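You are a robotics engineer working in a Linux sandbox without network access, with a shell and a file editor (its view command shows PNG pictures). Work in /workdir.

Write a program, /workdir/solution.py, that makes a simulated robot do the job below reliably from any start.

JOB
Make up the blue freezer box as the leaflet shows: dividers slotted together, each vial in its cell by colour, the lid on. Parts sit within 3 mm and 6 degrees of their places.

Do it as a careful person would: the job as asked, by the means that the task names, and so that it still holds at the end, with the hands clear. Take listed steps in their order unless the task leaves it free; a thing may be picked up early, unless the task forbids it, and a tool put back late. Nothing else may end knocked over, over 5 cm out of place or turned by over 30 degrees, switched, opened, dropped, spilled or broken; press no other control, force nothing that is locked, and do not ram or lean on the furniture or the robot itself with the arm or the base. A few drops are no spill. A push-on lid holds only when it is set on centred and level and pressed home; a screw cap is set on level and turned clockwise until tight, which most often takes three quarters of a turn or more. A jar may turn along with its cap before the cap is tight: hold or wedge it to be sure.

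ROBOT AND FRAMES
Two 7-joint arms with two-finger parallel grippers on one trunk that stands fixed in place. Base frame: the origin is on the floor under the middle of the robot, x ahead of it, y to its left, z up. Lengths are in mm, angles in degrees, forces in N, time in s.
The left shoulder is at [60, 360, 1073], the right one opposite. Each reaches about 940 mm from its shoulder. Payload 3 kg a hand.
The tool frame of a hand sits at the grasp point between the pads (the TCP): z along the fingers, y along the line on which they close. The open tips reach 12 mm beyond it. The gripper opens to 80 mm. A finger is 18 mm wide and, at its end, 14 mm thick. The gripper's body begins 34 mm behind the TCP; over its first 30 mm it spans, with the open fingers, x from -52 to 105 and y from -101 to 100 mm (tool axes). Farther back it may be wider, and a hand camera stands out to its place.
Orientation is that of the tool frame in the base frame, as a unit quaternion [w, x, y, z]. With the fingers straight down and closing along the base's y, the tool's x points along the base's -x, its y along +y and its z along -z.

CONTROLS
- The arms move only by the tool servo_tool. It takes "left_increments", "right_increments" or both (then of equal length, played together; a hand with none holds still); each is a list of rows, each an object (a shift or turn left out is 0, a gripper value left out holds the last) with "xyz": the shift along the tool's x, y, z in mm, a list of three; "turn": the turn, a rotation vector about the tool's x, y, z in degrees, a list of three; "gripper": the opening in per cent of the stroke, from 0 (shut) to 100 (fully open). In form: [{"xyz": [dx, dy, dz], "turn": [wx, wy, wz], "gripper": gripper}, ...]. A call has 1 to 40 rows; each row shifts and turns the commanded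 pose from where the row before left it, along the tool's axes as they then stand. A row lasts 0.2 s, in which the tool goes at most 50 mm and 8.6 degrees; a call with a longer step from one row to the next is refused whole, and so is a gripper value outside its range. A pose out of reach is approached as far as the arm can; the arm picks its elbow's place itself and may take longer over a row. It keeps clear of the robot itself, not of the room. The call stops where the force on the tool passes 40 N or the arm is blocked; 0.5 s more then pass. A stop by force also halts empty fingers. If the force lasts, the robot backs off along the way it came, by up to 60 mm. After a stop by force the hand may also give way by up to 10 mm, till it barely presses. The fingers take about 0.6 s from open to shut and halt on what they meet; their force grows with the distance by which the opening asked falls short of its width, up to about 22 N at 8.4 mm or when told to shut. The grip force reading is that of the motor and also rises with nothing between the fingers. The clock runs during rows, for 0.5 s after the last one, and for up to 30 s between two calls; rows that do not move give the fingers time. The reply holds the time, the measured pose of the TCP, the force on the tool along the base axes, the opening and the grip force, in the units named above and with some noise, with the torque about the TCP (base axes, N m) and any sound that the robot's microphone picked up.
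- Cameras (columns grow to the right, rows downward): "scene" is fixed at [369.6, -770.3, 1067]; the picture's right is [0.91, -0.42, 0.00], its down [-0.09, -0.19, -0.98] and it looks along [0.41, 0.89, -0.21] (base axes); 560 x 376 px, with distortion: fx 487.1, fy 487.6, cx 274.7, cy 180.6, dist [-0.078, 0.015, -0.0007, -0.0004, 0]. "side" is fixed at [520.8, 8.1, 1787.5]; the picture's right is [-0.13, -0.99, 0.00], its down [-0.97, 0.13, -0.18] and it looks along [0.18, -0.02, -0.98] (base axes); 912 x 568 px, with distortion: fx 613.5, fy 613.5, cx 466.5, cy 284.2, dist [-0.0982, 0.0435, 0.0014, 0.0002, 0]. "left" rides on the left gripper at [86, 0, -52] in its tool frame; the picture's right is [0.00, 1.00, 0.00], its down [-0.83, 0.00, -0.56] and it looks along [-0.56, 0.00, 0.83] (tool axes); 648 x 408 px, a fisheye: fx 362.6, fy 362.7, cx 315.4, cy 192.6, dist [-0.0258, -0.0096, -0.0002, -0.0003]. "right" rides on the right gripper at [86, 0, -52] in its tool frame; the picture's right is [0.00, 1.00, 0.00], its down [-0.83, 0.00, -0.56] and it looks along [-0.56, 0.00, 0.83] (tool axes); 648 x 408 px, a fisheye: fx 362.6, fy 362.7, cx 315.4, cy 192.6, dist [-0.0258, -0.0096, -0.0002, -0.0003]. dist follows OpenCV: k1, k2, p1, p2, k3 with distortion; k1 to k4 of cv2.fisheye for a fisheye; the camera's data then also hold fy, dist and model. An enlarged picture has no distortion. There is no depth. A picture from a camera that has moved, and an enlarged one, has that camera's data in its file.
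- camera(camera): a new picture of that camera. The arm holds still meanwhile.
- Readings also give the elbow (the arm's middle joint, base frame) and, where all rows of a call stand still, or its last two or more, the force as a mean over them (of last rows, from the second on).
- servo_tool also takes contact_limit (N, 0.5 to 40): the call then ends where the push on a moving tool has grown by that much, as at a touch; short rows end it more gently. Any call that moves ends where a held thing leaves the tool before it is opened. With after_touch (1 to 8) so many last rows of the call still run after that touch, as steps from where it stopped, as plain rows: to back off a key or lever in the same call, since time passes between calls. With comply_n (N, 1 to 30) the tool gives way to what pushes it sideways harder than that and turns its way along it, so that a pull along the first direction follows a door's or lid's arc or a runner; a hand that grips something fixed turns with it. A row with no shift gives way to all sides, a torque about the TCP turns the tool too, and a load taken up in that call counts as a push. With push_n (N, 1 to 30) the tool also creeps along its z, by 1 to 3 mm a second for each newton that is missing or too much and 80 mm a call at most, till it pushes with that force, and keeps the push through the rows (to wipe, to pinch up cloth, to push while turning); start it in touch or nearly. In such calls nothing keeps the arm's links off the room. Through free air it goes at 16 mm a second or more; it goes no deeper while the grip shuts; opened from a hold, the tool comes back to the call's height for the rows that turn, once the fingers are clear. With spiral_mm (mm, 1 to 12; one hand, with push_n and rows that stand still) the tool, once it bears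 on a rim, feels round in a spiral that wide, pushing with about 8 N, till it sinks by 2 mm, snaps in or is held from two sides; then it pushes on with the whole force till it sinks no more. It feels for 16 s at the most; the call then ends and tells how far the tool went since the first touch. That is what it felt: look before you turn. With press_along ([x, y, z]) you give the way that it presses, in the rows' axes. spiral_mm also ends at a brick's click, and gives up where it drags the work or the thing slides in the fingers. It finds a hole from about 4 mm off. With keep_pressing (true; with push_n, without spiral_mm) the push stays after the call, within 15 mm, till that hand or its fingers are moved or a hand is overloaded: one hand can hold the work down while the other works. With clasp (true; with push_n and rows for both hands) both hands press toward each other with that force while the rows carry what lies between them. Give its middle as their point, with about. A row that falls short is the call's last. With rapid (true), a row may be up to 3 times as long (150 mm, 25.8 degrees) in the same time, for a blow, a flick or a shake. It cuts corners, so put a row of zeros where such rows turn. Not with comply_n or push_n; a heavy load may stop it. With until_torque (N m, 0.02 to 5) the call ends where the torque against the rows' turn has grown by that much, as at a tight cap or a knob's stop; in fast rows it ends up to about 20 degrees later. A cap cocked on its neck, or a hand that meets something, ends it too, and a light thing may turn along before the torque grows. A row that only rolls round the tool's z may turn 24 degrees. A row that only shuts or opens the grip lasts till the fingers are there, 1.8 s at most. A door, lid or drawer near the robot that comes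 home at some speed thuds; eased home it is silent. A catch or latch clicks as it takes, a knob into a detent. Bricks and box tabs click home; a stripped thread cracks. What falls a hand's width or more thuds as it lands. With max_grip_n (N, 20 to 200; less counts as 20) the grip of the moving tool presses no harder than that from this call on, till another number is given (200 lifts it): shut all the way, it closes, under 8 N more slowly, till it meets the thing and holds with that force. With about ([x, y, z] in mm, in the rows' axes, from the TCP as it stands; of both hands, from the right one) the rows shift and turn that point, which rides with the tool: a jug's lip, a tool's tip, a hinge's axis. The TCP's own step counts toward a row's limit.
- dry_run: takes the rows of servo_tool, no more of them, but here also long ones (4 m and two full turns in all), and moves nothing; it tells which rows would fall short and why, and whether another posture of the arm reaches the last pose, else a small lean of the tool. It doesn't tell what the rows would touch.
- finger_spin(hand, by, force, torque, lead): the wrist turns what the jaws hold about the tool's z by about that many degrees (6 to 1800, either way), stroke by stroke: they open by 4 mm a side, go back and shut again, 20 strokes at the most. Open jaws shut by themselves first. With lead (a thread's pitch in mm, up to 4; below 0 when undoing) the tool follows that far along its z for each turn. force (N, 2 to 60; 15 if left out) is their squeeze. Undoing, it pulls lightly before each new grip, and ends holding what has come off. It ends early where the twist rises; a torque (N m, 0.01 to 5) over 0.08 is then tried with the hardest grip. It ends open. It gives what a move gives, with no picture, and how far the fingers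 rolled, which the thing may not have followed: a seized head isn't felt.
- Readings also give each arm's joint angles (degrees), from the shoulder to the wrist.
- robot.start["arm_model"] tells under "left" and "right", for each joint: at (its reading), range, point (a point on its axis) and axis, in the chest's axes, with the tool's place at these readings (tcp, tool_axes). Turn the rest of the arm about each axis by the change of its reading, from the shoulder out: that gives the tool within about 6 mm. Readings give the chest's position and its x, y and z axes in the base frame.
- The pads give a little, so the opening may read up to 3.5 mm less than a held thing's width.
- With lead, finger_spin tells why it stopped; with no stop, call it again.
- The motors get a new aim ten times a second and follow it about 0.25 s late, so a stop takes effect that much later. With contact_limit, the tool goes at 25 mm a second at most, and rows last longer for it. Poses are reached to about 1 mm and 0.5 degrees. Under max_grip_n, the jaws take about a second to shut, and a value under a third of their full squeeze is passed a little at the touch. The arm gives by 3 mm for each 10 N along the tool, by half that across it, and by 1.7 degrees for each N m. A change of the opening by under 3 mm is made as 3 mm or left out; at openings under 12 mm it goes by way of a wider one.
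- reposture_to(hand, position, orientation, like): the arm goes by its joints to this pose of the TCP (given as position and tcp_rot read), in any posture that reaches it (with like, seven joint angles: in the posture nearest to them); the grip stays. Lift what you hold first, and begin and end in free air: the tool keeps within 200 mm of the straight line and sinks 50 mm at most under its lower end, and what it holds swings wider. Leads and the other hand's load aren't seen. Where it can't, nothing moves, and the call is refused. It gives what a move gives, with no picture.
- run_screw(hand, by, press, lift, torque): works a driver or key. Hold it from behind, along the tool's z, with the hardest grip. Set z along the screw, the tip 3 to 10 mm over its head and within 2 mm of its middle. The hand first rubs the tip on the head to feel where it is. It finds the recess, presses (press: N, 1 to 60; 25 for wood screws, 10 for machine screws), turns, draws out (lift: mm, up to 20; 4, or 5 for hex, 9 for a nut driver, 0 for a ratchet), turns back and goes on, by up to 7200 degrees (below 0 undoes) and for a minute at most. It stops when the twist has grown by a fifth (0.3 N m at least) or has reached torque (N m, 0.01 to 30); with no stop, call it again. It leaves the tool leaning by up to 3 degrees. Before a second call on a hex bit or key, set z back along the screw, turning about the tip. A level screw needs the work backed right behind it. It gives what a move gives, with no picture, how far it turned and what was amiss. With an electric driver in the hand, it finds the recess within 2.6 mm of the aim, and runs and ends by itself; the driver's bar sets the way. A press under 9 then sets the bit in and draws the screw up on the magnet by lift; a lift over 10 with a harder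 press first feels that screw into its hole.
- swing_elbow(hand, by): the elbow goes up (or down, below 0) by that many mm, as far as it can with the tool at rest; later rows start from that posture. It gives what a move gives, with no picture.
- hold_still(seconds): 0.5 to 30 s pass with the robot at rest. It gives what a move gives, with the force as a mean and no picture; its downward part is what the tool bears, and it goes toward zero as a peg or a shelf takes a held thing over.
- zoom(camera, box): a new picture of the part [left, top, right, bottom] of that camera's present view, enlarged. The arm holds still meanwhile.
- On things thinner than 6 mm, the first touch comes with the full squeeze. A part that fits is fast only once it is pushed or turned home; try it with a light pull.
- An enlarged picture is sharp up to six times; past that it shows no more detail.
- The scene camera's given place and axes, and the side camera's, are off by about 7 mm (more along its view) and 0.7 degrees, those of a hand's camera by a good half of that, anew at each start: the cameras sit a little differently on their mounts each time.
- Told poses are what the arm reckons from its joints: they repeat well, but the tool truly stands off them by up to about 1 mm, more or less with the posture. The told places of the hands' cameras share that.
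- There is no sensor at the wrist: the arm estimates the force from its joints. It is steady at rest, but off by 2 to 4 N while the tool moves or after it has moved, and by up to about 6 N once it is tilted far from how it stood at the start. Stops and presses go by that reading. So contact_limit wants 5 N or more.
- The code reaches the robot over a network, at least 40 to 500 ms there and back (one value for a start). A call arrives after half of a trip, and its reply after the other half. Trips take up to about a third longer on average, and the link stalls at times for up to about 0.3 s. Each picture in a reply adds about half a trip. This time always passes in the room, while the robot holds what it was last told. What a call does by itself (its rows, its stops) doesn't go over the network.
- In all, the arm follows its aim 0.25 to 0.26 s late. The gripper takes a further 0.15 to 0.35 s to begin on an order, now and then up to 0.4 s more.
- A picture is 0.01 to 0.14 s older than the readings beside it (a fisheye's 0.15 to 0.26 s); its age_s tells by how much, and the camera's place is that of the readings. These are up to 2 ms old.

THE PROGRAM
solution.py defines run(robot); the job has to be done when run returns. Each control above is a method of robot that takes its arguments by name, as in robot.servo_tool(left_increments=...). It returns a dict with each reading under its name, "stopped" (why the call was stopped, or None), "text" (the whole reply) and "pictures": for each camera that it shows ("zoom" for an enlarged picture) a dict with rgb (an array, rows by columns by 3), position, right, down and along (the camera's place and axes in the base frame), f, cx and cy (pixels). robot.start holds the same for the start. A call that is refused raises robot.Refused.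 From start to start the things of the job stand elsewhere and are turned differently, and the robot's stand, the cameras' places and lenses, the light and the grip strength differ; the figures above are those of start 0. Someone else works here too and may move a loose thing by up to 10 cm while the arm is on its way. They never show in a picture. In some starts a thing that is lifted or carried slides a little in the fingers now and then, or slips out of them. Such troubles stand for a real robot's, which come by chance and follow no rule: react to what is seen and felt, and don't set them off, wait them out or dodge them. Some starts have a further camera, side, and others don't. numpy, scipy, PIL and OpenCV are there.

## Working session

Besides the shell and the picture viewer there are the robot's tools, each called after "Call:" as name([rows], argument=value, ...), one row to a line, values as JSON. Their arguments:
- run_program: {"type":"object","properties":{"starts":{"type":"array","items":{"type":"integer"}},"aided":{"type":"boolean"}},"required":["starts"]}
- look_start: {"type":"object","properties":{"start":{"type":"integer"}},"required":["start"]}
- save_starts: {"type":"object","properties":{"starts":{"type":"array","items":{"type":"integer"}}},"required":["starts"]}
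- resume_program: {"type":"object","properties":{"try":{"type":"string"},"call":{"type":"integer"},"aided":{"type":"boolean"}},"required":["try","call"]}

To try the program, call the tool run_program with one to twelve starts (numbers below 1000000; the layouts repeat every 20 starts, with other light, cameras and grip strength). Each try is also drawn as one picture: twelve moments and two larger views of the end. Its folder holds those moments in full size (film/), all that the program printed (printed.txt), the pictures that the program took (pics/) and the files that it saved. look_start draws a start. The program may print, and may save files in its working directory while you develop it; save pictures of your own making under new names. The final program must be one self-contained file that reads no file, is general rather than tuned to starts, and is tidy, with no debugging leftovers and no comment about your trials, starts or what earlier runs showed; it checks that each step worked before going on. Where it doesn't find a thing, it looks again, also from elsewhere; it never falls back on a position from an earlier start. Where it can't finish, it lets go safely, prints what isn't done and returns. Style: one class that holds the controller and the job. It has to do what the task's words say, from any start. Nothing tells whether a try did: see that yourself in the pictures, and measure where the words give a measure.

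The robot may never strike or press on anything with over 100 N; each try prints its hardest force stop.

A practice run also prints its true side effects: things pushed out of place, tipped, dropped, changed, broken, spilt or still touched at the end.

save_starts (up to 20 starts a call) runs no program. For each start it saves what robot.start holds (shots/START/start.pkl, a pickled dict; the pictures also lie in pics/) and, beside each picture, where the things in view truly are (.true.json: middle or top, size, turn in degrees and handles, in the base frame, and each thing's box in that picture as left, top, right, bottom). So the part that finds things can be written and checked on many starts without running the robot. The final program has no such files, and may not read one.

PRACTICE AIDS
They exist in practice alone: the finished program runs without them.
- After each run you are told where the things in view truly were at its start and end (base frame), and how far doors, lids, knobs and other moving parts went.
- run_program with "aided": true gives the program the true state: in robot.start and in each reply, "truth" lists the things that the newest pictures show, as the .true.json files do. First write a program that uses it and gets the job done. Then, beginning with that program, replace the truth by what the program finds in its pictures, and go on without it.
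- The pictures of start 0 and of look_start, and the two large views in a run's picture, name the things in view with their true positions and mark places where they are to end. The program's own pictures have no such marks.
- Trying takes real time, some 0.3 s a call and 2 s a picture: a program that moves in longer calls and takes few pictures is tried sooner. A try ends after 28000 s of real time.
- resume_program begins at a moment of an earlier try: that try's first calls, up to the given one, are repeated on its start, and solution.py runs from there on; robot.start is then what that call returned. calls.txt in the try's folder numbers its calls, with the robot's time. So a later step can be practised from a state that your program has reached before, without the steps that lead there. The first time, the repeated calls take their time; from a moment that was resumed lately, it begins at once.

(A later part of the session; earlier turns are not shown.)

```bash
cd /workdir && cat src/b_job.py
```

```text
# ---------------------------------------------------------------- the job

SEATS = (
    [SimpleNamespace(kind="long divider", colour=None, pose=frame((0, y, 0)))
     for y in (PITCH / 2, -PITCH / 2)]
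    + [SimpleNamespace(kind="short divider", colour=None, pose=frame((x, 0, 0), (0, 0, 90)))
       for x in PITCH * np.array([0.5, -0.5, 1.5, -1.5])]
    + [SimpleNamespace(kind="vial", colour=PATTERN[x, y], pose=frame((PITCH * x, PITCH * y, 0)))
       for x, y in sorted(PATTERN, key=lambda cell: -cell[1])]
    + [SimpleNamespace(kind="lid", colour=None, pose=frame((0, 0, BOX_SHOULDER)))])

# For each kind of part: the turn after which it looks the same, the heights over its seat at
# which it is lined up, how far it may be let down the last bit, and how well it must show.
HANDLING = {
    "long divider": SimpleNamespace(twin=180, hovers=(54, 30), drop=18, shows=0.45),
    "short divider": SimpleNamespace(twin=180, hovers=(64, 40), drop=18, shows=0.45),
    "vial": SimpleNamespace(twin=15, hovers=(82, 40), drop=6, shows=0.4),
    "lid": SimpleNamespace(twin=180, hovers=(66, 14), drop=0, shows=0.35),
}
TRAVEL_HEIGHT = 200.0
FULL_STRETCH = 714.0
STROKE = 80.0


class FreezerBoxJob:
    def __init__(self, robot):
        self.robot = robot
        self.readings = robot.start
        chest = np.eye(4)
        chest[:3, :3] = np.array(robot.start["chest axes"]).T
        chest[:3, 3] = robot.start["chest position"]
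        self.arms = {hand: make_arm(robot.start["arm_model"][hand], chest) for hand in HANDS}
        self.lenses = {hand: make_view(robot.start["pictures"][hand]) for hand in HANDS}
        self.mounts = {hand: np.eye(4) for hand in HANDS}
        self.offsets = {hand: np.zeros(3) for hand in HANDS}
        self.aims = {hand: self.tool(hand) for hand in HANDS}
        self.loads = {hand: None for hand in HANDS}
        self.at_rest = True
        self.bench = min(self.tool(hand)[2, 3] for hand in HANDS) - 315
        self.box = None
        self.things = []
        self.seated = []

    # ------------------------------------------------------------ readings

    def tool(self, hand):
        w, x, y, z = self.readings[f"{hand}_tcp_rot"]
        return frame(self.readings[f"{hand}_position"] + self.offsets[hand],
                     Rotation.from_quat([x, y, z, w]).as_rotvec(degrees=True))

    def joints(self, hand):
        return np.array(self.readings[f"{hand}_joint angles"], float)

    def opening(self, hand):
        return float(self.readings[f"{hand}_grip_width"])

    def shoulder(self, hand):
        return moved(self.arms[hand].chest, self.arms[hand].points[0])

    def heading_to(self, hand, point):
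        way = point - self.shoulder(hand)
        return math.degrees(math.atan2(way[1], way[0]))

    def nearer_hand(self, point):
        return min(HANDS, key=lambda hand: norm(point - self.shoulder(hand)))

    def obstacles(self, *apart):
        """The things that stand about, without what the hands carry."""
        return without(self.things, *apart, *(load.part for load in self.loads.values() if load))

    # ------------------------------------------------------------ motion

    def command(self, control, **arguments):
        """Makes one call that gives readings, and tells why it stopped, if it did."""
        self.readings = getattr(self.robot, control)(**arguments)
        self.at_rest = control == "hold_still"
        for hand, load in self.loads.items():
            if load:
                load.part.pose = self.tool(hand) @ inv(load.grasp)
        return self.readings["stopped"]

    def servo(self, hand, goal, step=25.0, **limits):
        """Moves the tool straight to the goal, in rows of that many mm."""
        way = inv(self.aims[hand]) @ goal
        shift, turn = way[:3, 3], turn_of(way)
        count = min(38, 1 + int(max(norm(shift) / step, norm(turn) / 6)))
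        rows = [{"xyz": (shift @ frame(turn=turn * row / count)[:3, :3] / count).tolist(),
                 "turn": (turn / count).tolist()} for row in range(count)]
        stopped = self.command("servo_tool", **{f"{hand}_increments": rows}, **limits)
        self.aims[hand] = goal if not stopped and self.miss(hand, goal) < 4 else self.tool(hand)
        return stopped

    def miss(self, hand, goal):
        return norm(self.tool(hand)[:3, 3] - goal[:3, 3])

    def move(self, hand, goal, step=25.0):
        """Moves the tool straight to the goal through free air."""
        for _ in range(2 * (norm(goal - self.aims[hand]) > 0.01)):
            stopped = self.servo(hand, goal, step)
            if stopped:
                raise RuntimeError(f"the {hand} hand was stopped: {stopped}")
            if self.miss(hand, goal) < 4:
                break
        if self.miss(hand, goal) >= 4:
            raise RuntimeError(f"the {hand} hand fell short")

    def set_fingers(self, hand, opening):
        row = {"gripper": float(np.clip(100 * opening / STROKE, 0, 100))}
        self.command("servo_tool", **{f"{hand}_increments": [row, {}]})

    def overhead(self, pose):
        return raised(pose, max(0.0, self.bench + TRAVEL_HEIGHT - pose[2, 3]))

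    def rise(self, hand):
        if self.tool(hand)[2, 3] < self.bench + TRAVEL_HEIGHT - 25:
            self.move(hand, self.overhead(self.aims[hand]), step=35)

    def rest_pose(self, hand):
        x, y, _ = self.shoulder(hand)
        return frame((x + 370, 1.15 * y, self.bench + 330)) @ FINGERS_DOWN

    def balls(self, hand, joints):
        centres, radii = arm_balls(self.arms[hand], joints)
        load = self.loads[hand]
        if load:
            part = forward(self.arms[hand], joints)[0] @ inv(load.grasp)
            centres = np.vstack([centres, moved(part, load.part.shape.corners)])
            radii = np.r_[radii, np.full(8, 5.0)]
        return centres, radii

    def room_on_way(self, hand, postures):
        """The least room to the things and to the other arm while the joints turn evenly."""
        other = self.balls(OTHER[hand], self.joints(OTHER[hand]))
        to_things, to_arm = np.inf, np.inf
        for start, end in zip([self.joints(hand)] + postures, postures):
            for joints in np.linspace(start, end, 3 + int(np.abs(end - start).max() / 10))[1:]:
                balls = self.balls(hand, joints)
                to_arm = min(to_arm, gap_between(balls, other))
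                to_things = min(to_things, clearance(balls[0], self.obstacles(), self.bench,
                                                     balls[1], enough=30))
        return to_things, to_arm

    def swing(self, hand, goal):
        """Takes the hand by its joints to a pose in free air, round what is in the way."""
        arm, here = self.arms[hand], self.tool(hand)
        best = None
        for route in ([goal], [raised(here, 70), raised(goal, 70), goal],
                      [self.rest_pose(hand), goal]):
            postures = [inverse(arm, pose) for pose in route]
            if all(joints is not None for joints in postures):
                to_things, to_arm = self.room_on_way(hand, postures)
                if best is None or to_things > best[0]:
                    best = to_things, to_arm, list(zip(route, postures))
                if to_things >= 20:
                    break
        if best is None or best[0] < 5:
            raise RuntimeError(f"the {hand} hand has no free way")
        if best[1] < 30:
            self.park(OTHER[hand], make_way=False)
        for pose, joints in best[2]:
            self.reposture(hand, pose, joints)

    def reposture(self, hand, pose, joints):
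        x, y, z, w = Rotation.from_matrix(pose[:3, :3]).as_quat().tolist()
        stopped = self.command("reposture_to", hand=hand, orientation=[w, x, y, z],
                               position=(pose[:3, 3] - self.offsets[hand]).tolist(),
                               like=joints.tolist())
        self.aims[hand] = self.tool(hand) if stopped else pose
        if stopped:
            raise RuntimeError(f"the {hand} hand was stopped: {stopped}")

    def travel(self, hand, goal):
        """Goes up, over and down to the goal."""
        self.rise(hand)
        self.swing(hand, self.overhead(goal))
        if goal[2, 3] < self.bench + TRAVEL_HEIGHT - 1:
            below = self.balls(hand, inverse(self.arms[hand], goal))
            if gap_between(below, self.balls(OTHER[hand], self.joints(OTHER[hand]))) < 15:
                self.park(OTHER[hand], make_way=False)
            self.move(hand, goal)

    def park(self, hand, make_way=True):
        rest = self.rest_pose(hand)
        if norm(self.tool(hand) - rest) < 5:
            return
        if make_way:
            self.travel(hand, rest)
        else:
            self.rise(hand)
            self.reposture(hand, rest, inverse(self.arms[hand], rest))

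    # ------------------------------------------------------------ looking

    def look(self, hand, centre=None, radius=None):
        """A picture from the hand's camera: all of it, or enlarged round a point."""
        if not self.at_rest:
            self.command("hold_still", seconds=0.5)
        camera = self.tool(hand) @ CAMERA
        if centre is None:
            picture = self.robot.camera(camera=hand)["pictures"][hand]
        else:
            lens = self.lenses[hand]
            lens.pose = camera @ self.mounts[hand]
            half = max(40.0, lens.focal[0] * math.atan(radius / norm(centre - camera[:3, 3])))
            half = np.minimum(half, lens.size / 2 - 1)
            middle = project(lens, centre).clip(half, lens.size - 1 - half)
            window = np.r_[middle - half, middle + half].astype(int).tolist()
            picture = self.robot.zoom(camera=hand, box=window)["pictures"]["zoom"]
        view = make_view(picture)
        view.camera, view.told = camera, frame(self.offsets[hand]) @ view.told
        remount(view, self.mounts[hand])
        view.hands = [(self.tool(side), np.array(finger_solids(self.opening(side)) + PALM_SOLIDS))
                      for side in HANDS]
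        return view

    def free_posture(self, hand, tool):
        """Joint angles for a pose in free air, or None."""
        if stretch(self.arms[hand], tool) > FULL_STRETCH - 8:
            return None
        joints = inverse(self.arms[hand], tool)
        if joints is not None:
            centres, radii = arm_balls(self.arms[hand], joints)
            if clearance(centres, self.obstacles(), self.bench, radii, enough=30) >= 25:
                return joints
        return None

    def vantages(self, hand, target, distance, slants, turn, count):
        """Poses from which the hand sees the target from sides as different as may be."""
        ahead = self.heading_to(hand, target)
        options = [tool for tool in (aiming(target, distance, ahead + side, slant)
                                     for side in np.linspace(-turn, turn, 9) for slant in slants)
                   if tool[2, 3] > self.bench + TRAVEL_HEIGHT - 30
                   and self.free_posture(hand, tool) is not None]
        chosen = options[:1]
        while len(chosen) < min(count, len(options)):
            chosen.append(max(options, key=lambda tool: min(
                norm(turn_of(inv(tool) @ other)) for other in chosen)))
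        return sorted(chosen, key=lambda tool: inverse(self.arms[hand], tool)[6])

    def look_round(self, target, distance, count, radius=None):
        hand = self.nearer_hand(target)
        self.set_fingers(hand, STROKE)
        views = []
        for tool in self.vantages(hand, target, distance, (15, 28, 40), 60, count):
            self.swing(hand, tool)
            views.append(self.look(hand, target if radius else None, radius))
        return views

    def overview(self, shift):
        """A wide picture of the bench from each hand, shifted ahead and to the left."""
        target = (self.shoulder("left") + self.shoulder("right")) / 2 + (640, 0, 0)
        target = np.r_[target[:2] + shift, self.bench]
        poses = {hand: aiming(target + (0, 90 * side, 0), 540, -20 * side, 38)
                 for hand, side in zip(HANDS, (1, -1))}
        for hand in HANDS:
            self.travel(hand, poses[hand])
            if self.opening(hand) < STROKE - 5:
                self.set_fingers(hand, STROKE)
        return [self.look(hand) for hand in HANDS]

    # ------------------------------------------------------------ finding things

    def best_fit(self, views, kind, guesses, spread, colour=None):
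        """The best fit from these guesses, and how well it shows."""
        others = [item for item in self.things if item.kind != kind or kind in HANDLING]
        items = [thing(kind, pose, colour) for pose in guesses]
        return max(((item, fit(views, item, others, spread)) for item in items),
                   key=lambda pair: pair[1], default=(None, 0.0))

    def find_box(self, views):
        guesses = [frame(spot.point - (0, 0, 20), (0, 0, long_way(spot) % 180 - 180))
                   for spot in distinct(spots(views, "blue", (5000, 18000), 16))
                   if abs(spot.point[2] - self.bench) < 200]
        return self.best_fit(views, "box", guesses, (20, 20, 20, 0.5, 0.5, 12))

    def calibrate(self, hand):
        """Finds how the camera truly sits on the hand, from pictures of the box."""
        records, box = [], self.box.pose
        for tool in self.vantages(hand, middle_of(self.box), 270, (8, 30, 52), 100, 6):
            self.swing(hand, tool)
            view = self.look(hand, moved(box, self.box.shape.middle), 88)
            seen = thing("box", box)
            spread = (6, 6, 6, 1, 1, 2) if records else (16, 16, 14, 1.5, 1.5, 6)
            if fit([view], seen, [], spread) > 0.45:
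                records.append(match(view, seen, [], 2))
                box, self.mounts[hand] = solve_mount(records, box)
        if len(records) < 3:
            raise RuntimeError(f"the {hand} camera does not show the box well")
        return box

    def find_leaflet(self, views):
        lying = frame(self.box.pose[:3, 3] + (225, 0, 132 - BOX_FLOOR), (0, 0, -90))
        guesses = face_guesses(views, (210, 148.5), brightness, lying @ frame(turn=(63, 0, 0)),
                               (130, 300, 50), 2)
        return self.best_fit(views, "leaflet", guesses, (15, 8, 15, 4, 4, 2))

    def find_board(self, views, kind, side):
        start = frame((*self.box.pose[:2, 3] + (-20, 270 * side), self.bench + BOARD_TOP))
        guesses = face_guesses(views, SHAPES[kind].solids[0, 1, :2], warmth, start @ spin(-90),
                               (160, 170, 60), 2)
        return self.best_fit(views, kind, [raised(pose, -BOARD_TOP) for pose in guesses],
                             (12, 12, 1, 0.2, 0.2, 6))

    def survey(self):
        """Finds the box, the leaflet and the boards, and calibrates the cameras."""
        for shift in ((0, 30), (100, 30), (0, 180), (0, -150), (-100, 30)):
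            views = self.overview(shift)
            box, shows = self.find_box(views)
            if shows > 0.3:
                break
        else:
            raise RuntimeError("the box is nowhere to be seen")
        self.box, self.bench = box, box.pose[2, 3] - BOX_FLOOR
        self.things = [box, self.find_leaflet(views)[0]]
        seen = []
        for hand in HANDS:
            box.pose = self.calibrate(hand)
            seen.append(box.pose[:3, 3].copy())
        box.pose[:3, 3] = np.mean(seen, 0)
        for hand, view, place in zip(HANDS, views, seen):
            self.offsets[hand] = box.pose[:3, 3] - place
            self.aims[hand] = frame(self.offsets[hand]) @ self.aims[hand]
            remount(view, self.mounts[hand])
            view.pose[:3, 3] += self.offsets[hand]
        self.bench = box.pose[2, 3] - BOX_FLOOR
        fit(views, self.things[1], self.things, (10, 8, 10, 3, 3, 2))
        for kind, side in (("divider board", 1), ("vial board", -1)):
            self.things.append(self.find_board(views, kind, side)[0])

    def of_kind(self, kind, colour=None):
        return [item for item in self.things if item.kind == kind and colour in (None, item.colour)]

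    def find_dividers(self):
        board, = self.of_kind("divider board")
        views = self.look_round(raised(board.pose, 30)[:3, 3], 310, 3, 135)
        dividers = [thing(kind, None) for kind, _, _ in HOLDERS]
        for spread in ((8, 8, 1, 0.2, 0.2, 4), (1, 1, 1, 0.2, 0.2, 1)):
            for divider, (_, x, y) in zip(dividers, HOLDERS):
                divider.pose = board.pose @ frame((x, y, BOARD_TOP))
            fit(views, board, self.things + dividers, spread)
        self.things += [divider for divider in dividers
                        if fit(views, divider, self.things + dividers, (2, 1.5, 0.5, 3, 0.5, 1))
                        > HANDLING[divider.kind].shows]

    def is_printed(self, point):
        return any(distances(point[None], item)[0] < 14 for item in self.of_kind("leaflet"))

    def find_vials(self, views):
        found = []
        for colour in sorted(set(PATTERN.values())):
            for spot in distinct(spots(views, colour, (90, 520), 4)):
                height = spot.point[2] - self.bench
                if 0 < height < 100 and not self.is_printed(spot.point):
                    found.append(thing("vial", frame(spot.point - SHAPES["vial"].middle), colour))
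        self.things += found
        for vial in sorted(found, key=lambda item: -item.pose[2, 3]):
            cap = middle_of(vial)
            self.things = without(self.things, vial)
            if cap[2] - self.bench > 45:
                guesses, spread = [vial.pose], (3, 3, 3, 3, 3, 0.01)
            else:
                guesses = [frame(cap, (0, 0, heading)) @ frame(turn=(0, 90, 0))
                           @ frame(-vial.shape.middle) for heading in range(0, 360, 30)]
                spread = (3, 3, 3, 18, 12, 0.01)
            best, shows = self.best_fit(views, "vial", guesses, spread, vial.colour)
            if shows > 0.3:
                self.things.append(best)

    def find_lid(self, views):
        guesses = [frame(spot.point - SHAPES["lid"].middle, (0, 0, long_way(spot)))
                   for spot in distinct(spots(views, "blue", (330, 1200), 5))
                   if 45 < spot.point[2] - self.bench < 110 and not self.is_printed(spot.point)]
        lid, shows = self.best_fit(views, "lid", guesses, (4, 4, 4, 1, 1, 10))
        if shows > 0.25:
            self.things.append(lid)

    def find_vials_and_lid(self):
        board, = self.of_kind("vial board")
        views = self.look_round(moved(board.pose, (0, -40, 40)), 340, 4)
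        fit(views, board, self.things, (8, 8, 1, 0.2, 0.2, 4))
        self.find_vials(views)
        self.find_lid(views)

    def tie_to_box(self, views):
        """Finds the box again, and shifts each view so that it shows the box just there."""
        if fit(views, self.box, self.things, (4, 4, 0.3, 0.05, 0.05, 2.5)) < 0.35:
            raise RuntimeError("the box is not where it was")
        for seat, part in self.seated:
            part.pose = self.box.pose @ seat.pose
        others = without(self.things, self.box)
        for view in views:
            seen = thing("box", self.box.pose)
            if fit([view], seen, others, (1.2, 1.2, 1.2, 0.12, 0.12, 0.25)) > 0.35:
                view.pose = self.box.pose @ inv(seen.pose) @ view.pose

    # ------------------------------------------------------------ planning

    def strain(self, hand, tool):
        """A cost for stretching the arm and for turning the camera away from the shoulder."""
        reach = max(stretch(self.arms[hand], pose) for pose in (tool, self.overhead(tool)))
        turn = yaw_of(tool @ spin(90)) - 90 - self.heading_to(hand, tool[:3, 3])
        return (np.inf if reach > FULL_STRETCH else 0.1 * max(0.0, reach - 680)
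                + abs((turn + 180) % 360 - 180) / 200)

    def can_work_at(self, hand, tool, obstacles):
        postures = [inverse(self.arms[hand], pose) for pose in (tool, self.overhead(tool))]
        if any(joints is None for joints in postures) or abs(postures[0] - postures[1])[6] > 90:
            return False
        centres, radii = arm_balls(self.arms[hand], postures[0])
        links = radii == LINK_RADIUS
        return clearance(centres[links], obstacles, self.bench, LINK_RADIUS) > 5

    def best_pose(self, hand, part, tools, openings, drop, limit=np.inf):
        """The cheapest of these poses of the tool, with how far above it the hand has to stay."""
        points = np.vstack([PALM_POINTS] + [finger_points(opening) for opening in openings])
        obstacles, best = self.obstacles(part), None
        for strain, tool in sorted(((self.strain(hand, tool), tool) for tool in tools),
                                   key=lambda pair: pair[0]):
            if strain >= limit:
                break
            for gap in np.arange(0, drop + 1, 1.5):
                room = clearance(moved(raised(tool, gap), points), obstacles, self.bench + 0.5,
                                 enough=6)
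                if room >= 2 or room < gap - drop:
                    break
            cost = strain + 0.1 * gap + 0.4 * (6 - room)
            if room >= 2 and cost < limit and self.can_work_at(hand, tool, obstacles):
                best, limit = SimpleNamespace(tool=tool, gap=gap, cost=cost), cost
        return best

    def plan(self, part, start, goals, limit=np.inf):
        """The cheapest hand and grasp that take the part from the start to one of the goals."""
        handling, best = HANDLING[part.kind], None
        twins = [spin(angle) for angle in range(0, 360, handling.twin)]
        if part.kind == "vial":
            start = along(start[:3, 2], start[:3, 3])
        for grasp, hand in itertools.product(GRASPS[part.kind], HANDS):
            openings = (grasp.width, grasp.width + 10)
            pick = self.best_pose(hand, part, [start @ twin @ grasp.pose for twin in twins],
                                  openings, 0, limit - grasp.cost)
            put = pick and self.best_pose(
                hand, part, [goal @ twin @ grasp.pose for goal in goals for twin in twins],
                openings, handling.drop, limit - grasp.cost - pick.cost)
            if put:
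                limit = grasp.cost + pick.cost + put.cost
                best = SimpleNamespace(part=part, hand=hand, grasp=grasp, pick=pick.tool,
                                       goal=put.tool @ inv(grasp.pose), gap=put.gap, cost=limit)
        return best

    # ------------------------------------------------------------ handling parts

    def pick(self, plan):
        """Looks at the part once more from just above it, grips it and lifts it."""
        hand, part, grasp = plan.hand, plan.part, plan.grasp
        part.pose = plan.pick @ inv(grasp.pose)
        self.set_fingers(hand, grasp.width + 10)
        self.travel(hand, raised(plan.pick, max(45.0, self.bench + 120 - plan.pick[2, 3])))
        view = self.look(hand, middle_of(part), 30 + norm(part.shape.corners[0]))
        upright = lean_of(part.pose) < 20
        spread = (3, 3, 0.5, 1, 1, 2) if upright else (0.5, 3, 3, 5, 1, 1)
        if fit([view], part, self.things, spread) < HANDLING[part.kind].shows:
            raise RuntimeError(f"the {part.kind} is not where it was")
        tool = part.pose @ grasp.pose
        self.move(hand, raised(tool, 20))
        if self.servo(hand, tool, step=3, contact_limit=10):
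            raise RuntimeError(f"the fingers met something beside the {part.kind}")
        self.set_fingers(hand, 0)
        if not grasp.width - 5 < self.opening(hand) < grasp.width + 2.5:
            self.set_fingers(hand, grasp.width + 10)
            raise RuntimeError(f"the fingers did not close on the {part.kind}")
        self.loads[hand] = SimpleNamespace(part=part, grasp=grasp.pose, width=grasp.width)
        self.move(hand, raised(self.aims[hand], 30), step=6)

    def watch_from(self, hand, target, working):
        """Brings the free hand to where it sees the other one's work across its fingers."""
        side = 1 if hand == "right" else -1
        closing = yaw_of(working[0] @ spin(90))
        busy = [self.balls(OTHER[hand], inverse(self.arms[OTHER[hand]], tool)) for tool in working]
        for distance, slant, heading in sorted(
                itertools.product((330, 390), (63, 52), (50, 35, 65, 20, 80, 5, -10, 95)),
                key=lambda option: abs(math.cos(math.radians(side * option[2] - closing))) < 0.5):
            tool = aiming(target, distance, side * heading, slant)
            joints = self.free_posture(hand, tool)
            if joints is not None and all(gap_between(self.balls(hand, joints), other) > 35
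                                          for other in busy):
                if norm(self.tool(hand)[:3, 3] - tool[:3, 3]) > 12:
                    self.set_fingers(hand, STROKE)
                    self.travel(hand, tool)
                return
        raise RuntimeError(f"the {hand} hand finds no place to watch from")

    def look_at_box(self, height):
        centre = moved(self.box.pose, (0, 0, height))
        views = [self.look(hand, centre, 88) for hand in HANDS]
        self.tie_to_box(views)
        return views

    def measure_load(self, hand, views, slack):
        """Finds how the part hangs in the fingers: the pads leave it free only in their plane."""
        load = self.loads[hand]
        across = np.abs(load.grasp[:3, 1])
        spread = np.r_[slack - (slack - 2) * across, 1 + slack * across]
        if load.part.kind == "vial":
            spread[5] = 0.01
        if fit(views, load.part, self.things, spread) < HANDLING[load.part.kind].shows:
            raise RuntimeError(f"the {load.part.kind} does not show in the fingers")
        load.grasp = inv(load.part.pose) @ self.tool(hand)

    def creep(self, hand, goal, heights):
        """Goes down to the goal in small steps, taking out what the arm strays to the side."""
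        bias = np.zeros(3)
        for height in heights:
            if self.servo(hand, frame(bias) @ raised(goal, height), step=2, contact_limit=10):
                break
            print("   stray", (self.tool(hand) - goal)[:3, 3] - (0, 0, height))
            bias[:2] += 0.6 * (goal - self.tool(hand))[:2, 3]
        return frame(bias)

    def set_in(self, plan):
        """Lines the part up over its seat by sight, lowers it in and lets go."""
        hand, load = plan.hand, self.loads[plan.hand]
        kind, seat = load.part.kind, inv(self.box.pose) @ plan.goal
        high, entry = HANDLING[kind].hovers

        def tool_at(height):
            return raised(self.box.pose @ seat, height) @ load.grasp

        def line_up(height, slack):
            for _ in range(3):
                self.move(hand, tool_at(height), step=12)
                self.measure_load(hand, self.look_at_box(35 + height / 2), slack)
                off = inv(raised(self.box.pose @ seat, height)) @ load.part.pose
                if norm(off[:3, 3]) < 3 and norm(turn_of(off)) < 2.5:
                    break

        self.travel(hand, tool_at(high))
        self.watch_from(OTHER[hand], moved(self.box.pose, (0, 0, 50)),
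                        [tool_at(0), self.overhead(tool_at(0))])
        line_up(high, 8)
        for limit in (10, 12, 15, 18):
            line_up(entry + 9, 6)
            bias = self.creep(hand, tool_at(entry), (6, 3.5, 1))
            self.servo(hand, bias @ tool_at(plan.gap), step=2.5, contact_limit=limit)
            left = (self.tool(hand) - tool_at(plan.gap))[2, 3]
            print("   end", (self.tool(hand) - tool_at(plan.gap))[:3, 3], plan.gap)
            if left < 2.5:
                break
            self.move(hand, raised(self.tool(hand), entry + 9 - plan.gap - left), step=6)
        else:
            raise RuntimeError(f"the {kind} stuck {left:.0f} mm above its seat")
        if kind == "lid":
            self.servo(hand, raised(self.tool(hand), -10), step=1, contact_limit=25)
        self.release(hand)
        load.part.pose = self.box.pose @ seat
        self.move(hand, raised(self.aims[hand], high - plan.gap), step=12)

    def release(self, hand):
        load, self.loads[hand] = self.loads[hand], None
        self.set_fingers(hand, load.width + 10.5)

    def check_seat(self, part, seat):
        views = self.look_at_box(45)
        goal = part.pose
        shows = fit(views, part, self.things, (2, 2, 8, 3, 4, 0.01 if part.kind == "vial" else 2))
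        off = inv(goal) @ part.pose
        print(f"{part.kind}: shows {shows:.2f}, off by", off[:3, 3].round(1), turn_of(off).round(1))
        part.pose = self.box.pose @ seat.pose
        self.seated.append((seat, part))

    def fill(self, seat):
        best = None
        for part in self.of_kind(seat.kind, seat.colour):
            if all(part is not other for _, other in self.seated):
                best = self.plan(part, part.pose, [self.box.pose @ seat.pose],
                                 best.cost if best else np.inf) or best
        if best is None:
            raise RuntimeError(f"no way to bring a {seat.kind} to its seat")
        self.pick(best)
        self.set_in(best)
        self.check_seat(best.part, seat)

    def run(self):
        self.survey()
        self.find_dividers()
        self.find_vials_and_lid()
        for seat in SEATS:
            self.fill(seat)
        for hand in HANDS:
            self.park(hand)


def run(robot):
    FreezerBoxJob(robot).run()
```

```bash
cd /workdir && sed -n 378,436p src/a_core.py; cat src/z_dev.py; cat dev/replay.py
```

```text
        way *= 1 - 25 / norm(way, axis=-1, keepdims=True)
        a, b = (solids[:, 0] + 0.12 - start) / way, (solids[:, 1] - 0.12 - start) / way
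        enter, leave = np.minimum(a, b).max(-1), np.maximum(a, b).min(-1)
        out |= ((enter < leave) & (leave > 0) & (enter < 1)).any(1)
    return out


def visible_edges(view, item, others, rough=False):
    if item.kind == "vial":
        edges = vial_edges(moved(inv(item.pose), view.pose[:3, 3]))
    else:
        edges = np.vstack([item.shape.edges, item.shape.rough]) if rough else item.shape.edges
        others = others + [item]
    ends = moved(item.pose, edges)
    pixels = project(view, ends)
    keep = inside(view, pixels).all(1) & (norm(pixels[:, 1] - pixels[:, 0], axis=1) > 2)
    return edges[keep & ~hidden(view, ends.reshape(-1, 3), others).reshape(-1, 2).any(1)]


def scan(view, ends, reach):
    """Looks across each piece for image edges, up to reach pixels to both sides."""
    shares = np.linspace(0.06, 0.94, 8)[:, None]
    line = project(view, ends[:, :1] + (ends[:, 1:] - ends[:, :1]) * shares)
    normal = (line[:, -1] - line[:, 0])[:, ::-1] * (-1, 1)
    normal /= norm(normal, axis=1, keepdims=True) + 1e-9
    offsets = 0.5 * np.arange(-2 * math.ceil(reach) - 2, 2 * math.ceil(reach) + 3)
    tones = sample(view.tones, line[:, :, None] + normal[:, None, None] * offsets[:, None]).mean(1)
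    slope = norm(tones[:, 2:] - tones[:, :-2], axis=-1)
    before, at, after = slope[:, :-2], slope[:, 1:-1], slope[:, 2:]
    strength = np.where((at > before) & (at >= after), at ** 2 / (at ** 2 + 0.3 ** 2), 0)
    strength *= 0.7 + 0.3 * np.minimum(at / 2, 1)
    exact = offsets[2:-2] + 0.25 * (before - after) / np.minimum(before - 2 * at + after, -1e-6)
    return SimpleNamespace(normal=normal, offsets=offsets[2:-2], exact=exact, strength=strength)


def nudged(item, step):
    middle = item.shape.middle
    return item.pose @ frame(middle + step[:3], step[3:]) @ frame(-middle)


def slopes(view, item, edges):
    """Pixels that each piece moves for a unit step of the thing, as an array n x 2 x 6."""
    points = edges.mean(1)
    here = project(view, moved(item.pose, points))
    return np.stack([project(view, moved(nudged(item, step), points)) - here
                     for step in 0.1 * np.eye(6)], -1) / 0.1


def search(views, item, others, spread):
    """Shifts the thing, within the spread, to where most of its edges meet image edges."""
    scans = []
    for view in views:
        edges = visible_edges(view, item, others, rough=True)
        if len(edges):
            gain = slopes(view, item, edges) * spread
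            reach = min(90.0, 3 + 1.2 * np.percentile(norm(gain, axis=(1, 2)), 80))
            found = scan(view, moved(item.pose, edges), reach)
            scans.append((np.einsum("ni,nik->nk", found.normal, gain), found.strength))
    if not scans:


# ================================================================ development harness
import pickle as _pickle, time as _time, traceback as _tb, sys as _sys
np.set_printoptions(precision=2, suppress=True, linewidth=200)
_fit = fit
_LOG = SimpleNamespace(calls=0, hook=None, t0=_time.time())


def fit(views, item, things, spread):
    before = item.pose
    q = _fit(views, item, things, spread)
    d = inv(before) @ item.pose
    print(f"   [{_LOG.calls}] fit {_sys._getframe(1).f_code.co_name} {item.colour or ''} {item.kind} n={len(views)} q={q:.2f}",
          "at", item.pose[:3, 3], f"yaw {yaw_of(item.pose):.1f} lean {lean_of(item.pose):.1f}",
          "d", moved(d, item.shape.middle) - item.shape.middle, turn_of(d))
    if _LOG.hook:
        _LOG.hook(views, item, things, q, _sys._getframe(1).f_code.co_name)
    return q


class _Recorder:
    def __init__(self, robot):
        self._robot, self.start, self.Refused = robot, robot.start, robot.Refused
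        self._file = None if type(robot).__name__ == "Replay" else open("record.pkl", "wb")
        self._save("start", {}, robot.start)

    def _save(self, name, arguments, reply):
        if self._file:
            slim = dict(reply)
            slim["pictures"] = {k: {**p, "rgb": cv2.imencode(".png", p["rgb"], [16, 1])[1] if name == "start" else None}
                                for k, p in reply.get("pictures", {}).items()}
            _pickle.dump((name, arguments, slim), self._file)
            self._file.flush()

    def __getattr__(self, name):
        def call(**arguments):
            try:
                reply = getattr(self._robot, name)(**arguments)
            except self.Refused as error:
                print(f"   [{_LOG.calls}] REFUSED {name}: {error}")
                self._save("refused", arguments, {"text": str(error)})
                raise
            _LOG.calls += 1
            self._save(name, arguments, reply)
            if name not in ("camera", "zoom", "hold_still"):
                hand = arguments.get("hand") or ("left" if "left_increments" in arguments else "right")
                extra = {k: v for k, v in arguments.items() if k in ("contact_limit", "push_n", "max_grip_n")}
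                sound = [l for l in reply["text"].split("\n") if "sound" in l or "heard" in l or "microphone" in l]
                print(f"   [{_LOG.calls}] t={reply.get('time')} {name[:5]} {hand}", reply[hand + "_position"], "w", reply[hand + "_grip_width"],
                      "F", reply[hand + "_wrist_force"], extra or "", reply["stopped"] or "", *sound)
            return reply
        return call


def run(robot):
    job = FreezerBoxJob(_Recorder(robot))
    _LOG.job = job
    try:
        job.run()
    except Exception:
        _tb.print_exc(file=_sys.stdout)
    print("real time", round(_time.time() - _LOG.t0), "cpu", round(_time.process_time()))
"""python3 dev/replay.py RUN [first last [filter]] : replays a run's record through src/, drawing fits between those calls"""
import sys,pickle,glob,os,numpy as np,cv2
sys.path.insert(0,'/workdir/dev')
def load(run):
    out=[]
    with open(run+'/record.pkl','rb') as f:
        while True:
            try: out.append(pickle.load(f))
            except Exception: break
    return out
class Done(BaseException): pass
class Replay:
    replay=True
    class Refused(Exception): pass
    def __init__(s,run,last=10**9):
        s.rec=load(run); s.start=s.rec[0][2]; s.i=0; s.last=last; s.n=0
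        for p in s.start['pictures'].values(): p['rgb']=cv2.imdecode(p['rgb'],1)
        s.pics=[f for f in sorted(glob.glob(run+'/pics/*.png'),key=lambda f:int(os.path.basename(f).split('_')[0])) if not os.path.basename(f).startswith('000')]
    def __getattr__(s,name):
        def call(**a):
            s.i+=1
            if s.i>=len(s.rec) or s.n>=s.last: raise Done()
            n,b,r=s.rec[s.i]
            if n=='refused': raise s.Refused(r['text'])
            if n!=name: print('DIVERGED at',s.i,name,'recorded',n); raise Done()
            s.n+=1
            for p in r['pictures'].values(): p['rgb']=cv2.imread(s.pics.pop(0))[...,::-1].copy()
            return r
        return call
def module(src=None):
    G={'__name__':'sol'}
    text=open(src).read() if src else ''.join(open('/workdir/src/'+f).read() for f in ('a_core.py','b_job.py','z_dev.py'))
    exec(compile(text,'/workdir/solution.py','exec'),G); return G
def overlay(G,view,it,things,z=2,crop=True,text=''):
    im=(255*(view.rgb/255.)**0.7).astype(np.uint8)[...,::-1].copy()
    m=G['match'](view,it,[o for o in things if o is not it],2)
    P=G['project'](view,G['moved'](it.pose,it.shape.corners))
    lo=np.maximum(P.min(0)-30,0).astype(int); hi=np.minimum(P.max(0)+30,view.size).astype(int)
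    if not crop or (hi-lo).min()<20: lo=np.zeros(2,int); hi=view.size
    z=480/(hi-lo).max()
    im=cv2.resize(im[lo[1]:hi[1],lo[0]:hi[0]],None,fx=z,fy=z,interpolation=cv2.INTER_CUBIC)
    if m is not None:
        e=G['moved'](it.pose,m.edges); a=(G['project'](view,e[:,0]*.75+e[:,1]*.25)-lo+.5)*z-.5; b=(G['project'](view,e[:,0]*.25+e[:,1]*.75)-lo+.5)*z-.5
        for i in range(len(a)):
            ok=m.strength[i]>0.3 and abs(m.offset[i])<1
            cv2.line(im,tuple((a[i]*16).astype(int)),tuple((b[i]*16).astype(int)),(0,255,0) if ok else (255,0,255),1,cv2.LINE_AA,4)
    cv2.putText(im,text,(3,14),0,.45,(0,255,255),1,cv2.LINE_AA)
    return im
if __name__=='__main__':
    from mont import mont
    import re,io,contextlib
    run=glob.glob('/workdir/runs/'+sys.argv[1]+'*')[0]
    first,last=(int(sys.argv[2]),int(sys.argv[3])) if len(sys.argv)>3 else (0,10**9)
    pat=sys.argv[4] if len(sys.argv)>4 else '.'
    G=module(run+'/solution.py' if os.environ.get('OLD') else None); ims=[]
    def hook(views,item,things,q,caller):
        n=G['_LOG'].calls
        if first<=n<=last and re.search(pat,caller+' '+item.kind) and len(ims)<36:
            for v in views: ims.append(overlay(G,v,item,things,crop=not os.environ.get('FULL'),text=f'{n} {caller} {item.kind} {q:.2f}'))
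    G['_LOG'].hook=hook
    buf=io.StringIO()
    try:
        with contextlib.redirect_stdout(buf): G['run'](Replay(run,last))
    except Done: pass
    on=first==0
    for l in buf.getvalue().split('\n'):
        m=re.match(r'\s+\[(\d+)\]',l)
        if m: on=int(m.group(1))>=first
        if on and not os.environ.get('QUIET') or 'DIVERGED' in l: print(l)
    if ims:
        c=int(os.environ.get('COLS',4)); mont(ims[:c*8],c,'/tmp/m.png')
```

View /workdir/runs/011_start1/film.png

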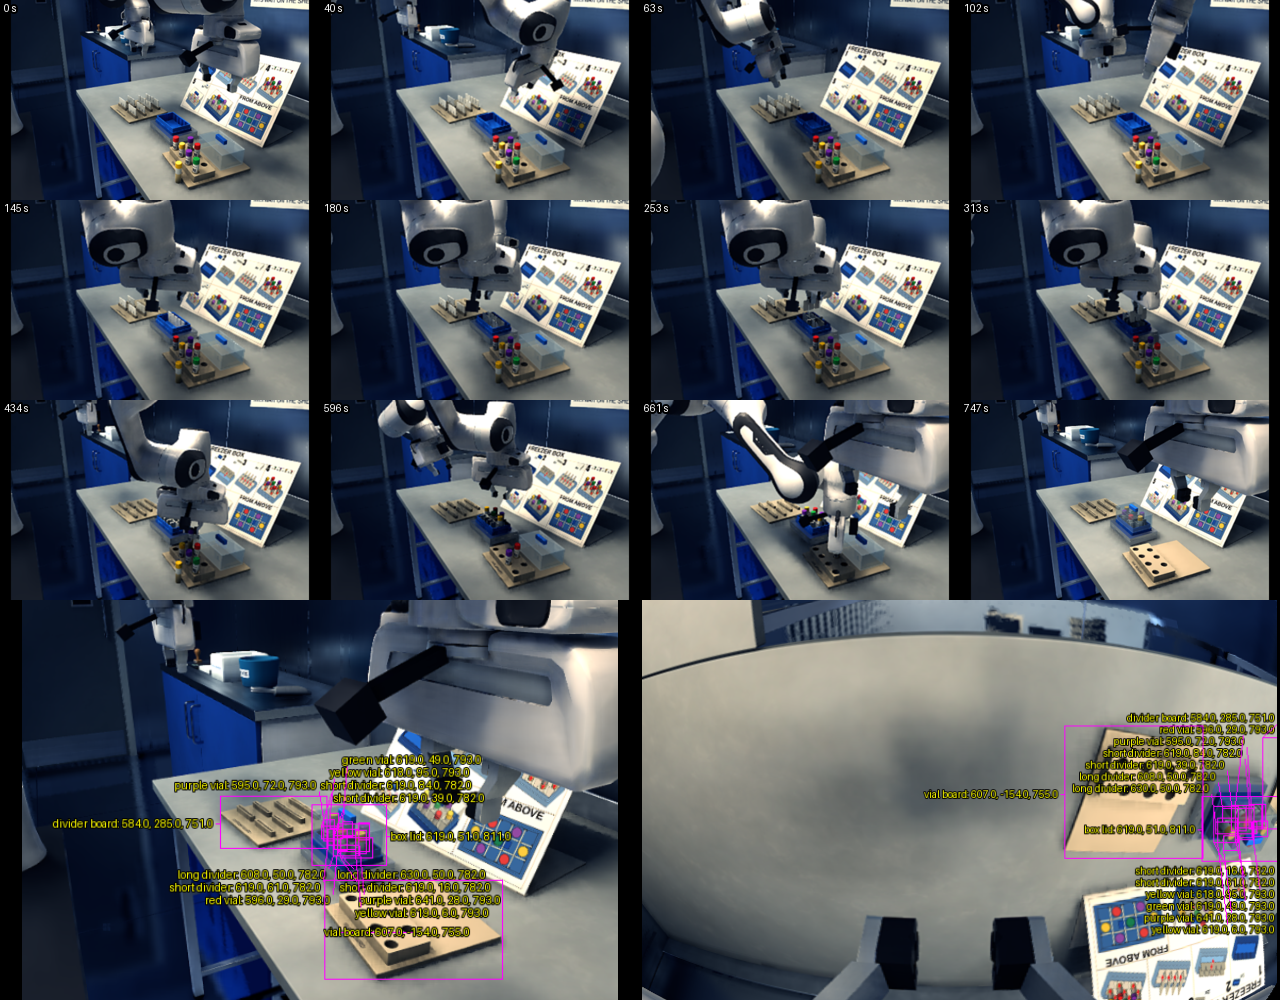

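```bash
cd /workdir && grep -E "off by|   end|real time|REFUSED" runs/011_start1/printed.txt; tail -50 runs/011_start1/printed.txt | cut -c1-220; ls runs/011_start1; du -sh runs/011_start1; df -h /workdir | tail -1
```

```text
   end [-0.21  0.03 -0.31] 0.0
long divider: shows 0.90, off by [ 0.   1.5 -0.1] [ 1. -0.  0.]
   end [-0.33  0.15  0.45] 15.0
long divider: shows 0.91, off by [-0.1  0.  -0.1] [ 0.3  0.1 -0. ]
   end [-0.3   0.06 -0.27] 12.0
short divider: shows 0.90, off by [ 0.1 -0.3 -0.1] [-0.6  0.1 -0. ]
   end [-0.04 -0.25  0.14] 15.0
short divider: shows 0.92, off by [-0.4 -0.1 -0.1] [ 0.6 -0.  -0.1]
   end [-0.29 -0.91 12.06] 15.0
   end [ 0.1   0.33 -0.74] 15.0
short divider: shows 0.94, off by [ 0.2 -0.3 -0.1] [ 0.5 -0.  -0.2]
   end [-0.74  0.02 12.33] 15.0
   end [-0.28  0.52 -1.33] 15.0
short divider: shows 0.91, off by [-0.3  0.3 -0.2] [ 0.5 -0.1 -0.2]
   end [0.52 0.35 0.65] 0.0
vial: shows 0.65, off by [-0.9  1.4 -0.4] [0.1 0.3 0. ]
   end [ 0.04 -0.05  0.63] 0.0
vial: shows 0.65, off by [-0.7 -1.  -0.9] [-1.1  0.3 -0. ]
   end [ 0.98 -1.05  0.27] 0.0
vial: shows 0.73, off by [ 2.1 -0.6 -0.8] [ 0.4 -1.7 -0. ]
   end [-0.46 -0.14  0.67] 0.0
vial: shows 0.69, off by [ 0.4  0.6 -0.9] [ 0.6 -1.  -0. ]
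   end [-0.07  0.24  0.72] 0.0
vial: shows 0.63, off by [ 0.8 -0.5 -0.5] [-1.  -0.4 -0. ]
   end [-0.18 -0.12  0.68] 0.0
vial: shows 0.68, off by [-1.4  0.  -0.1] [-0.3  0.1  0. ]
   end [0.88 0.49 0.51] 0.0
vial: shows 0.67, off by [-0.1  0.6  0. ] [-0.4 -0.3 -0. ]
   end [0.32 0.52 0.1 ] 0.0
lid: shows 0.56, off by [ 0.5 -0.2 -0.1] [0.5 0.2 0. ]
real time 1091 cpu 37
   [490] fit tie_to_box  box n=2 q=0.63 at [618.43  49.6  762.85] yaw -90.0 lean 0.3 d [-0.04 -0.21 -0.01] [-0.    0.01  0.06]
   [490] fit tie_to_box  box n=1 q=0.78 at [618.09  49.72 763.05] yaw -90.0 lean 0.3 d [-0.12 -0.34  0.2 ] [0.   0.   0.01]
   [490] fit tie_to_box  box n=1 q=0.74 at [618.82  49.48 762.84] yaw -90.1 lean 0.3 d [ 0.12  0.39 -0.01] [-0.01  0.01 -0.01]
   [490] fit check_seat red vial n=2 q=0.67 at [595.99  27.69 762.95] yaw -0.1 lean 0.2 d [-0.4   0.93  0.04] [-0.36 -0.29 -0.  ]
vial: shows 0.67, off by [-0.1  0.6  0. ] [-0.4 -0.3 -0. ]
   [491] t=694.1 servo right [494.8, -99.6, 959.7] w 22.0 F [1.0, -0.2, -1.0]  
   [492] t=695.2 servo left [594.9, 27.9, 941.1] w 27.3 F [0.9, 1.7, -1.0]  
   [493] t=697.7 repos left [428.7, 414.9, 1069.8] w 27.3 F [0.7, 1.2, 0.5]  
   [494] t=699.8 repos right [660.2, -160.7, 941.5] w 22.0 F [0.1, 0.1, -0.4]  
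   [495] t=701.3 servo right [660.4, -160.2, 861.5] w 22.0 F [-1.7, -0.8, -0.9]  
   [497] fit pick  lid n=1 q=0.54 at [ 659.69 -159.1   749.34] yaw 84.5 lean 0.7 d [0.55 0.65 0.21] [-0.51  0.32  0.02]
   [498] t=704.0 servo right [659.0, -160.1, 835.6] w 22.0 F [-1.0, 0.3, 0.2]  
   [499] t=706.1 servo right [660.2, -159.5, 815.1] w 22.0 F [-0.9, 0.2, -0.6] {'contact_limit': 10} 
   [500] t=707.6 servo right [660.2, -159.5, 815.3] w 11.5 F [-0.6, 0.4, -0.9]  
   [501] t=709.3 servo right [659.8, -159.8, 845.1] w 11.5 F [-0.5, -1.0, -2.9]  
   [502] t=710.6 servo right [659.8, -159.6, 940.2] w 11.5 F [-1.1, -0.3, -2.3]  
   [503] t=712.7 repos right [620.1, 48.5, 941.3] w 11.5 F [-1.2, -0.1, -0.9]  
   [504] t=714.6 servo right [619.6, 49.0, 911.5] w 11.5 F [-0.3, -0.6, -1.8]  
   [505] t=716.3 servo left [429.0, 415.0, 1069.7] w 80.1 F [-0.3, 1.0, 0.5]  
   [506] t=718.8 repos left [493.3, 198.1, 957.4] w 80.1 F [0.2, 2.1, 1.2]  
   [509] fit tie_to_box  box n=2 q=0.70 at [618.59  50.1  762.94] yaw -90.0 lean 0.3 d [-0.5   0.17  0.09] [-0.   -0.    0.04]
   [509] fit tie_to_box  box n=1 q=0.91 at [618.86  49.9  762.72] yaw -90.0 lean 0.3 d [ 0.2   0.26 -0.21] [ 0.01 -0.01  0.03]
   [509] fit tie_to_box  box n=1 q=0.62 at [618.49  49.2  762.94] yaw -90.0 lean 0.3 d [ 0.9 -0.1  0. ] [ 0.    0.   -0.01]
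   [509] fit measure_load  lid n=2 q=0.47 at [618.    50.57 847.4 ] yaw 90.3 lean 0.8 d [ 1.03 -0.1   2.58] [0.69 0.01 0.64]
   [510] t=722.7 servo right [619.9, 47.9, 865.4] w 11.5 F [0.1, -0.3, -1.5]  
   [513] fit tie_to_box  box n=2 q=0.67 at [618.53  50.03 762.94] yaw -90.0 lean 0.3 d [ 0.07 -0.07  0.  ] [ 0.   -0.    0.03]
   [513] fit tie_to_box  box n=1 q=0.86 at [618.72  49.84 762.76] yaw -90.0 lean 0.3 d [ 0.19  0.18 -0.18] [ 0.01 -0.01  0.01]
   [513] fit tie_to_box  box n=1 q=0.53 at [618.5   49.11 762.98] yaw -90.0 lean 0.3 d [ 0.92 -0.02  0.04] [-0.   -0.   -0.01]
   [513] fit measure_load  lid n=2 q=0.55 at [620.51  48.61 800.35] yaw 89.2 lean 0.6 d [-0.87 -0.62 -1.65] [-0.66  0.34 -0.67]
   [514] t=725.9 servo right [619.5, 48.1, 864.2] w 11.5 F [-1.8, -0.6, -1.2] {'contact_limit': 10} 
   stray [ 0.52 -0.98 -0.  ]
   [515] t=727.0 servo right [618.3, 49.5, 861.2] w 11.5 F [-1.4, -0.2, -1.8] {'contact_limit': 10} 
   stray [-0.68  0.42 -0.5 ]
   [516] t=728.1 servo right [619.0, 49.3, 858.5] w 11.5 F [-0.7, 0.2, -2.2] {'contact_limit': 10} 
   stray [ 0.02  0.22 -0.7 ]
   [517] t=730.2 servo right [619.3, 49.6, 844.3] w 11.5 F [-1.6, -0.3, -0.9] {'contact_limit': 10} 
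   end [0.32 0.52 0.1 ] 0.0
   [518] t=732.9 servo right [619.7, 49.8, 843.2] w 11.5 F [-4.5, -1.6, 13.7] {'contact_limit': 25} 
   [519] t=735.0 servo right [619.7, 49.8, 843.2] w 22.8 F [-1.9, -0.3, -0.7]  
   [520] t=736.9 servo right [619.2, 49.1, 900.3] w 22.8 F [-2.2, -0.6, -0.6]  
   [521] t=737.8 servo right [619.6, 50.2, 909.0] w 22.8 F [-0.2, -0.4, -2.4]  
   [524] fit tie_to_box  box n=2 q=0.70 at [618.74  50.57 763.02] yaw -90.0 lean 0.3 d [-0.54  0.21  0.07] [ 0.    0.   -0.02]
   [524] fit tie_to_box  box n=1 q=0.84 at [618.96  50.28 762.8 ] yaw -90.0 lean 0.3 d [ 0.28  0.22 -0.21] [ 0.01 -0.01  0.03]
   [524] fit tie_to_box  box n=1 q=0.64 at [618.74  49.12 762.72] yaw -90.0 lean 0.3 d [ 1.44 -0.   -0.29] [ 0.   -0.   -0.04]
   [524] fit check_seat  lid n=2 q=0.56 at [618.84  50.52 778.87] yaw 90.1 lean 0.7 d [ 0.7  -0.74 -0.08] [0.49 0.17 0.02]
lid: shows 0.56, off by [ 0.5 -0.2 -0.1] [0.5 0.2 0. ]
   [525] t=742.8 repos left [429.0, 414.9, 1070.3] w 80.1 F [1.0, 0.6, 0.4]  
   [526] t=743.8 servo right [619.7, 50.1, 941.3] w 22.8 F [-1.3, 1.0, -1.6]  
   [527] t=746.5 repos right [430.6, -414.6, 1071.4] w 22.8 F [-0.3, 0.4, -1.3]  
real time 1091 cpu 37
calls.txt
film
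film.png
pics
printed.txt
record.pkl
solution.py
78M	runs/011_start1
/dev/vda        252G  1.9G   80G   3% /
```

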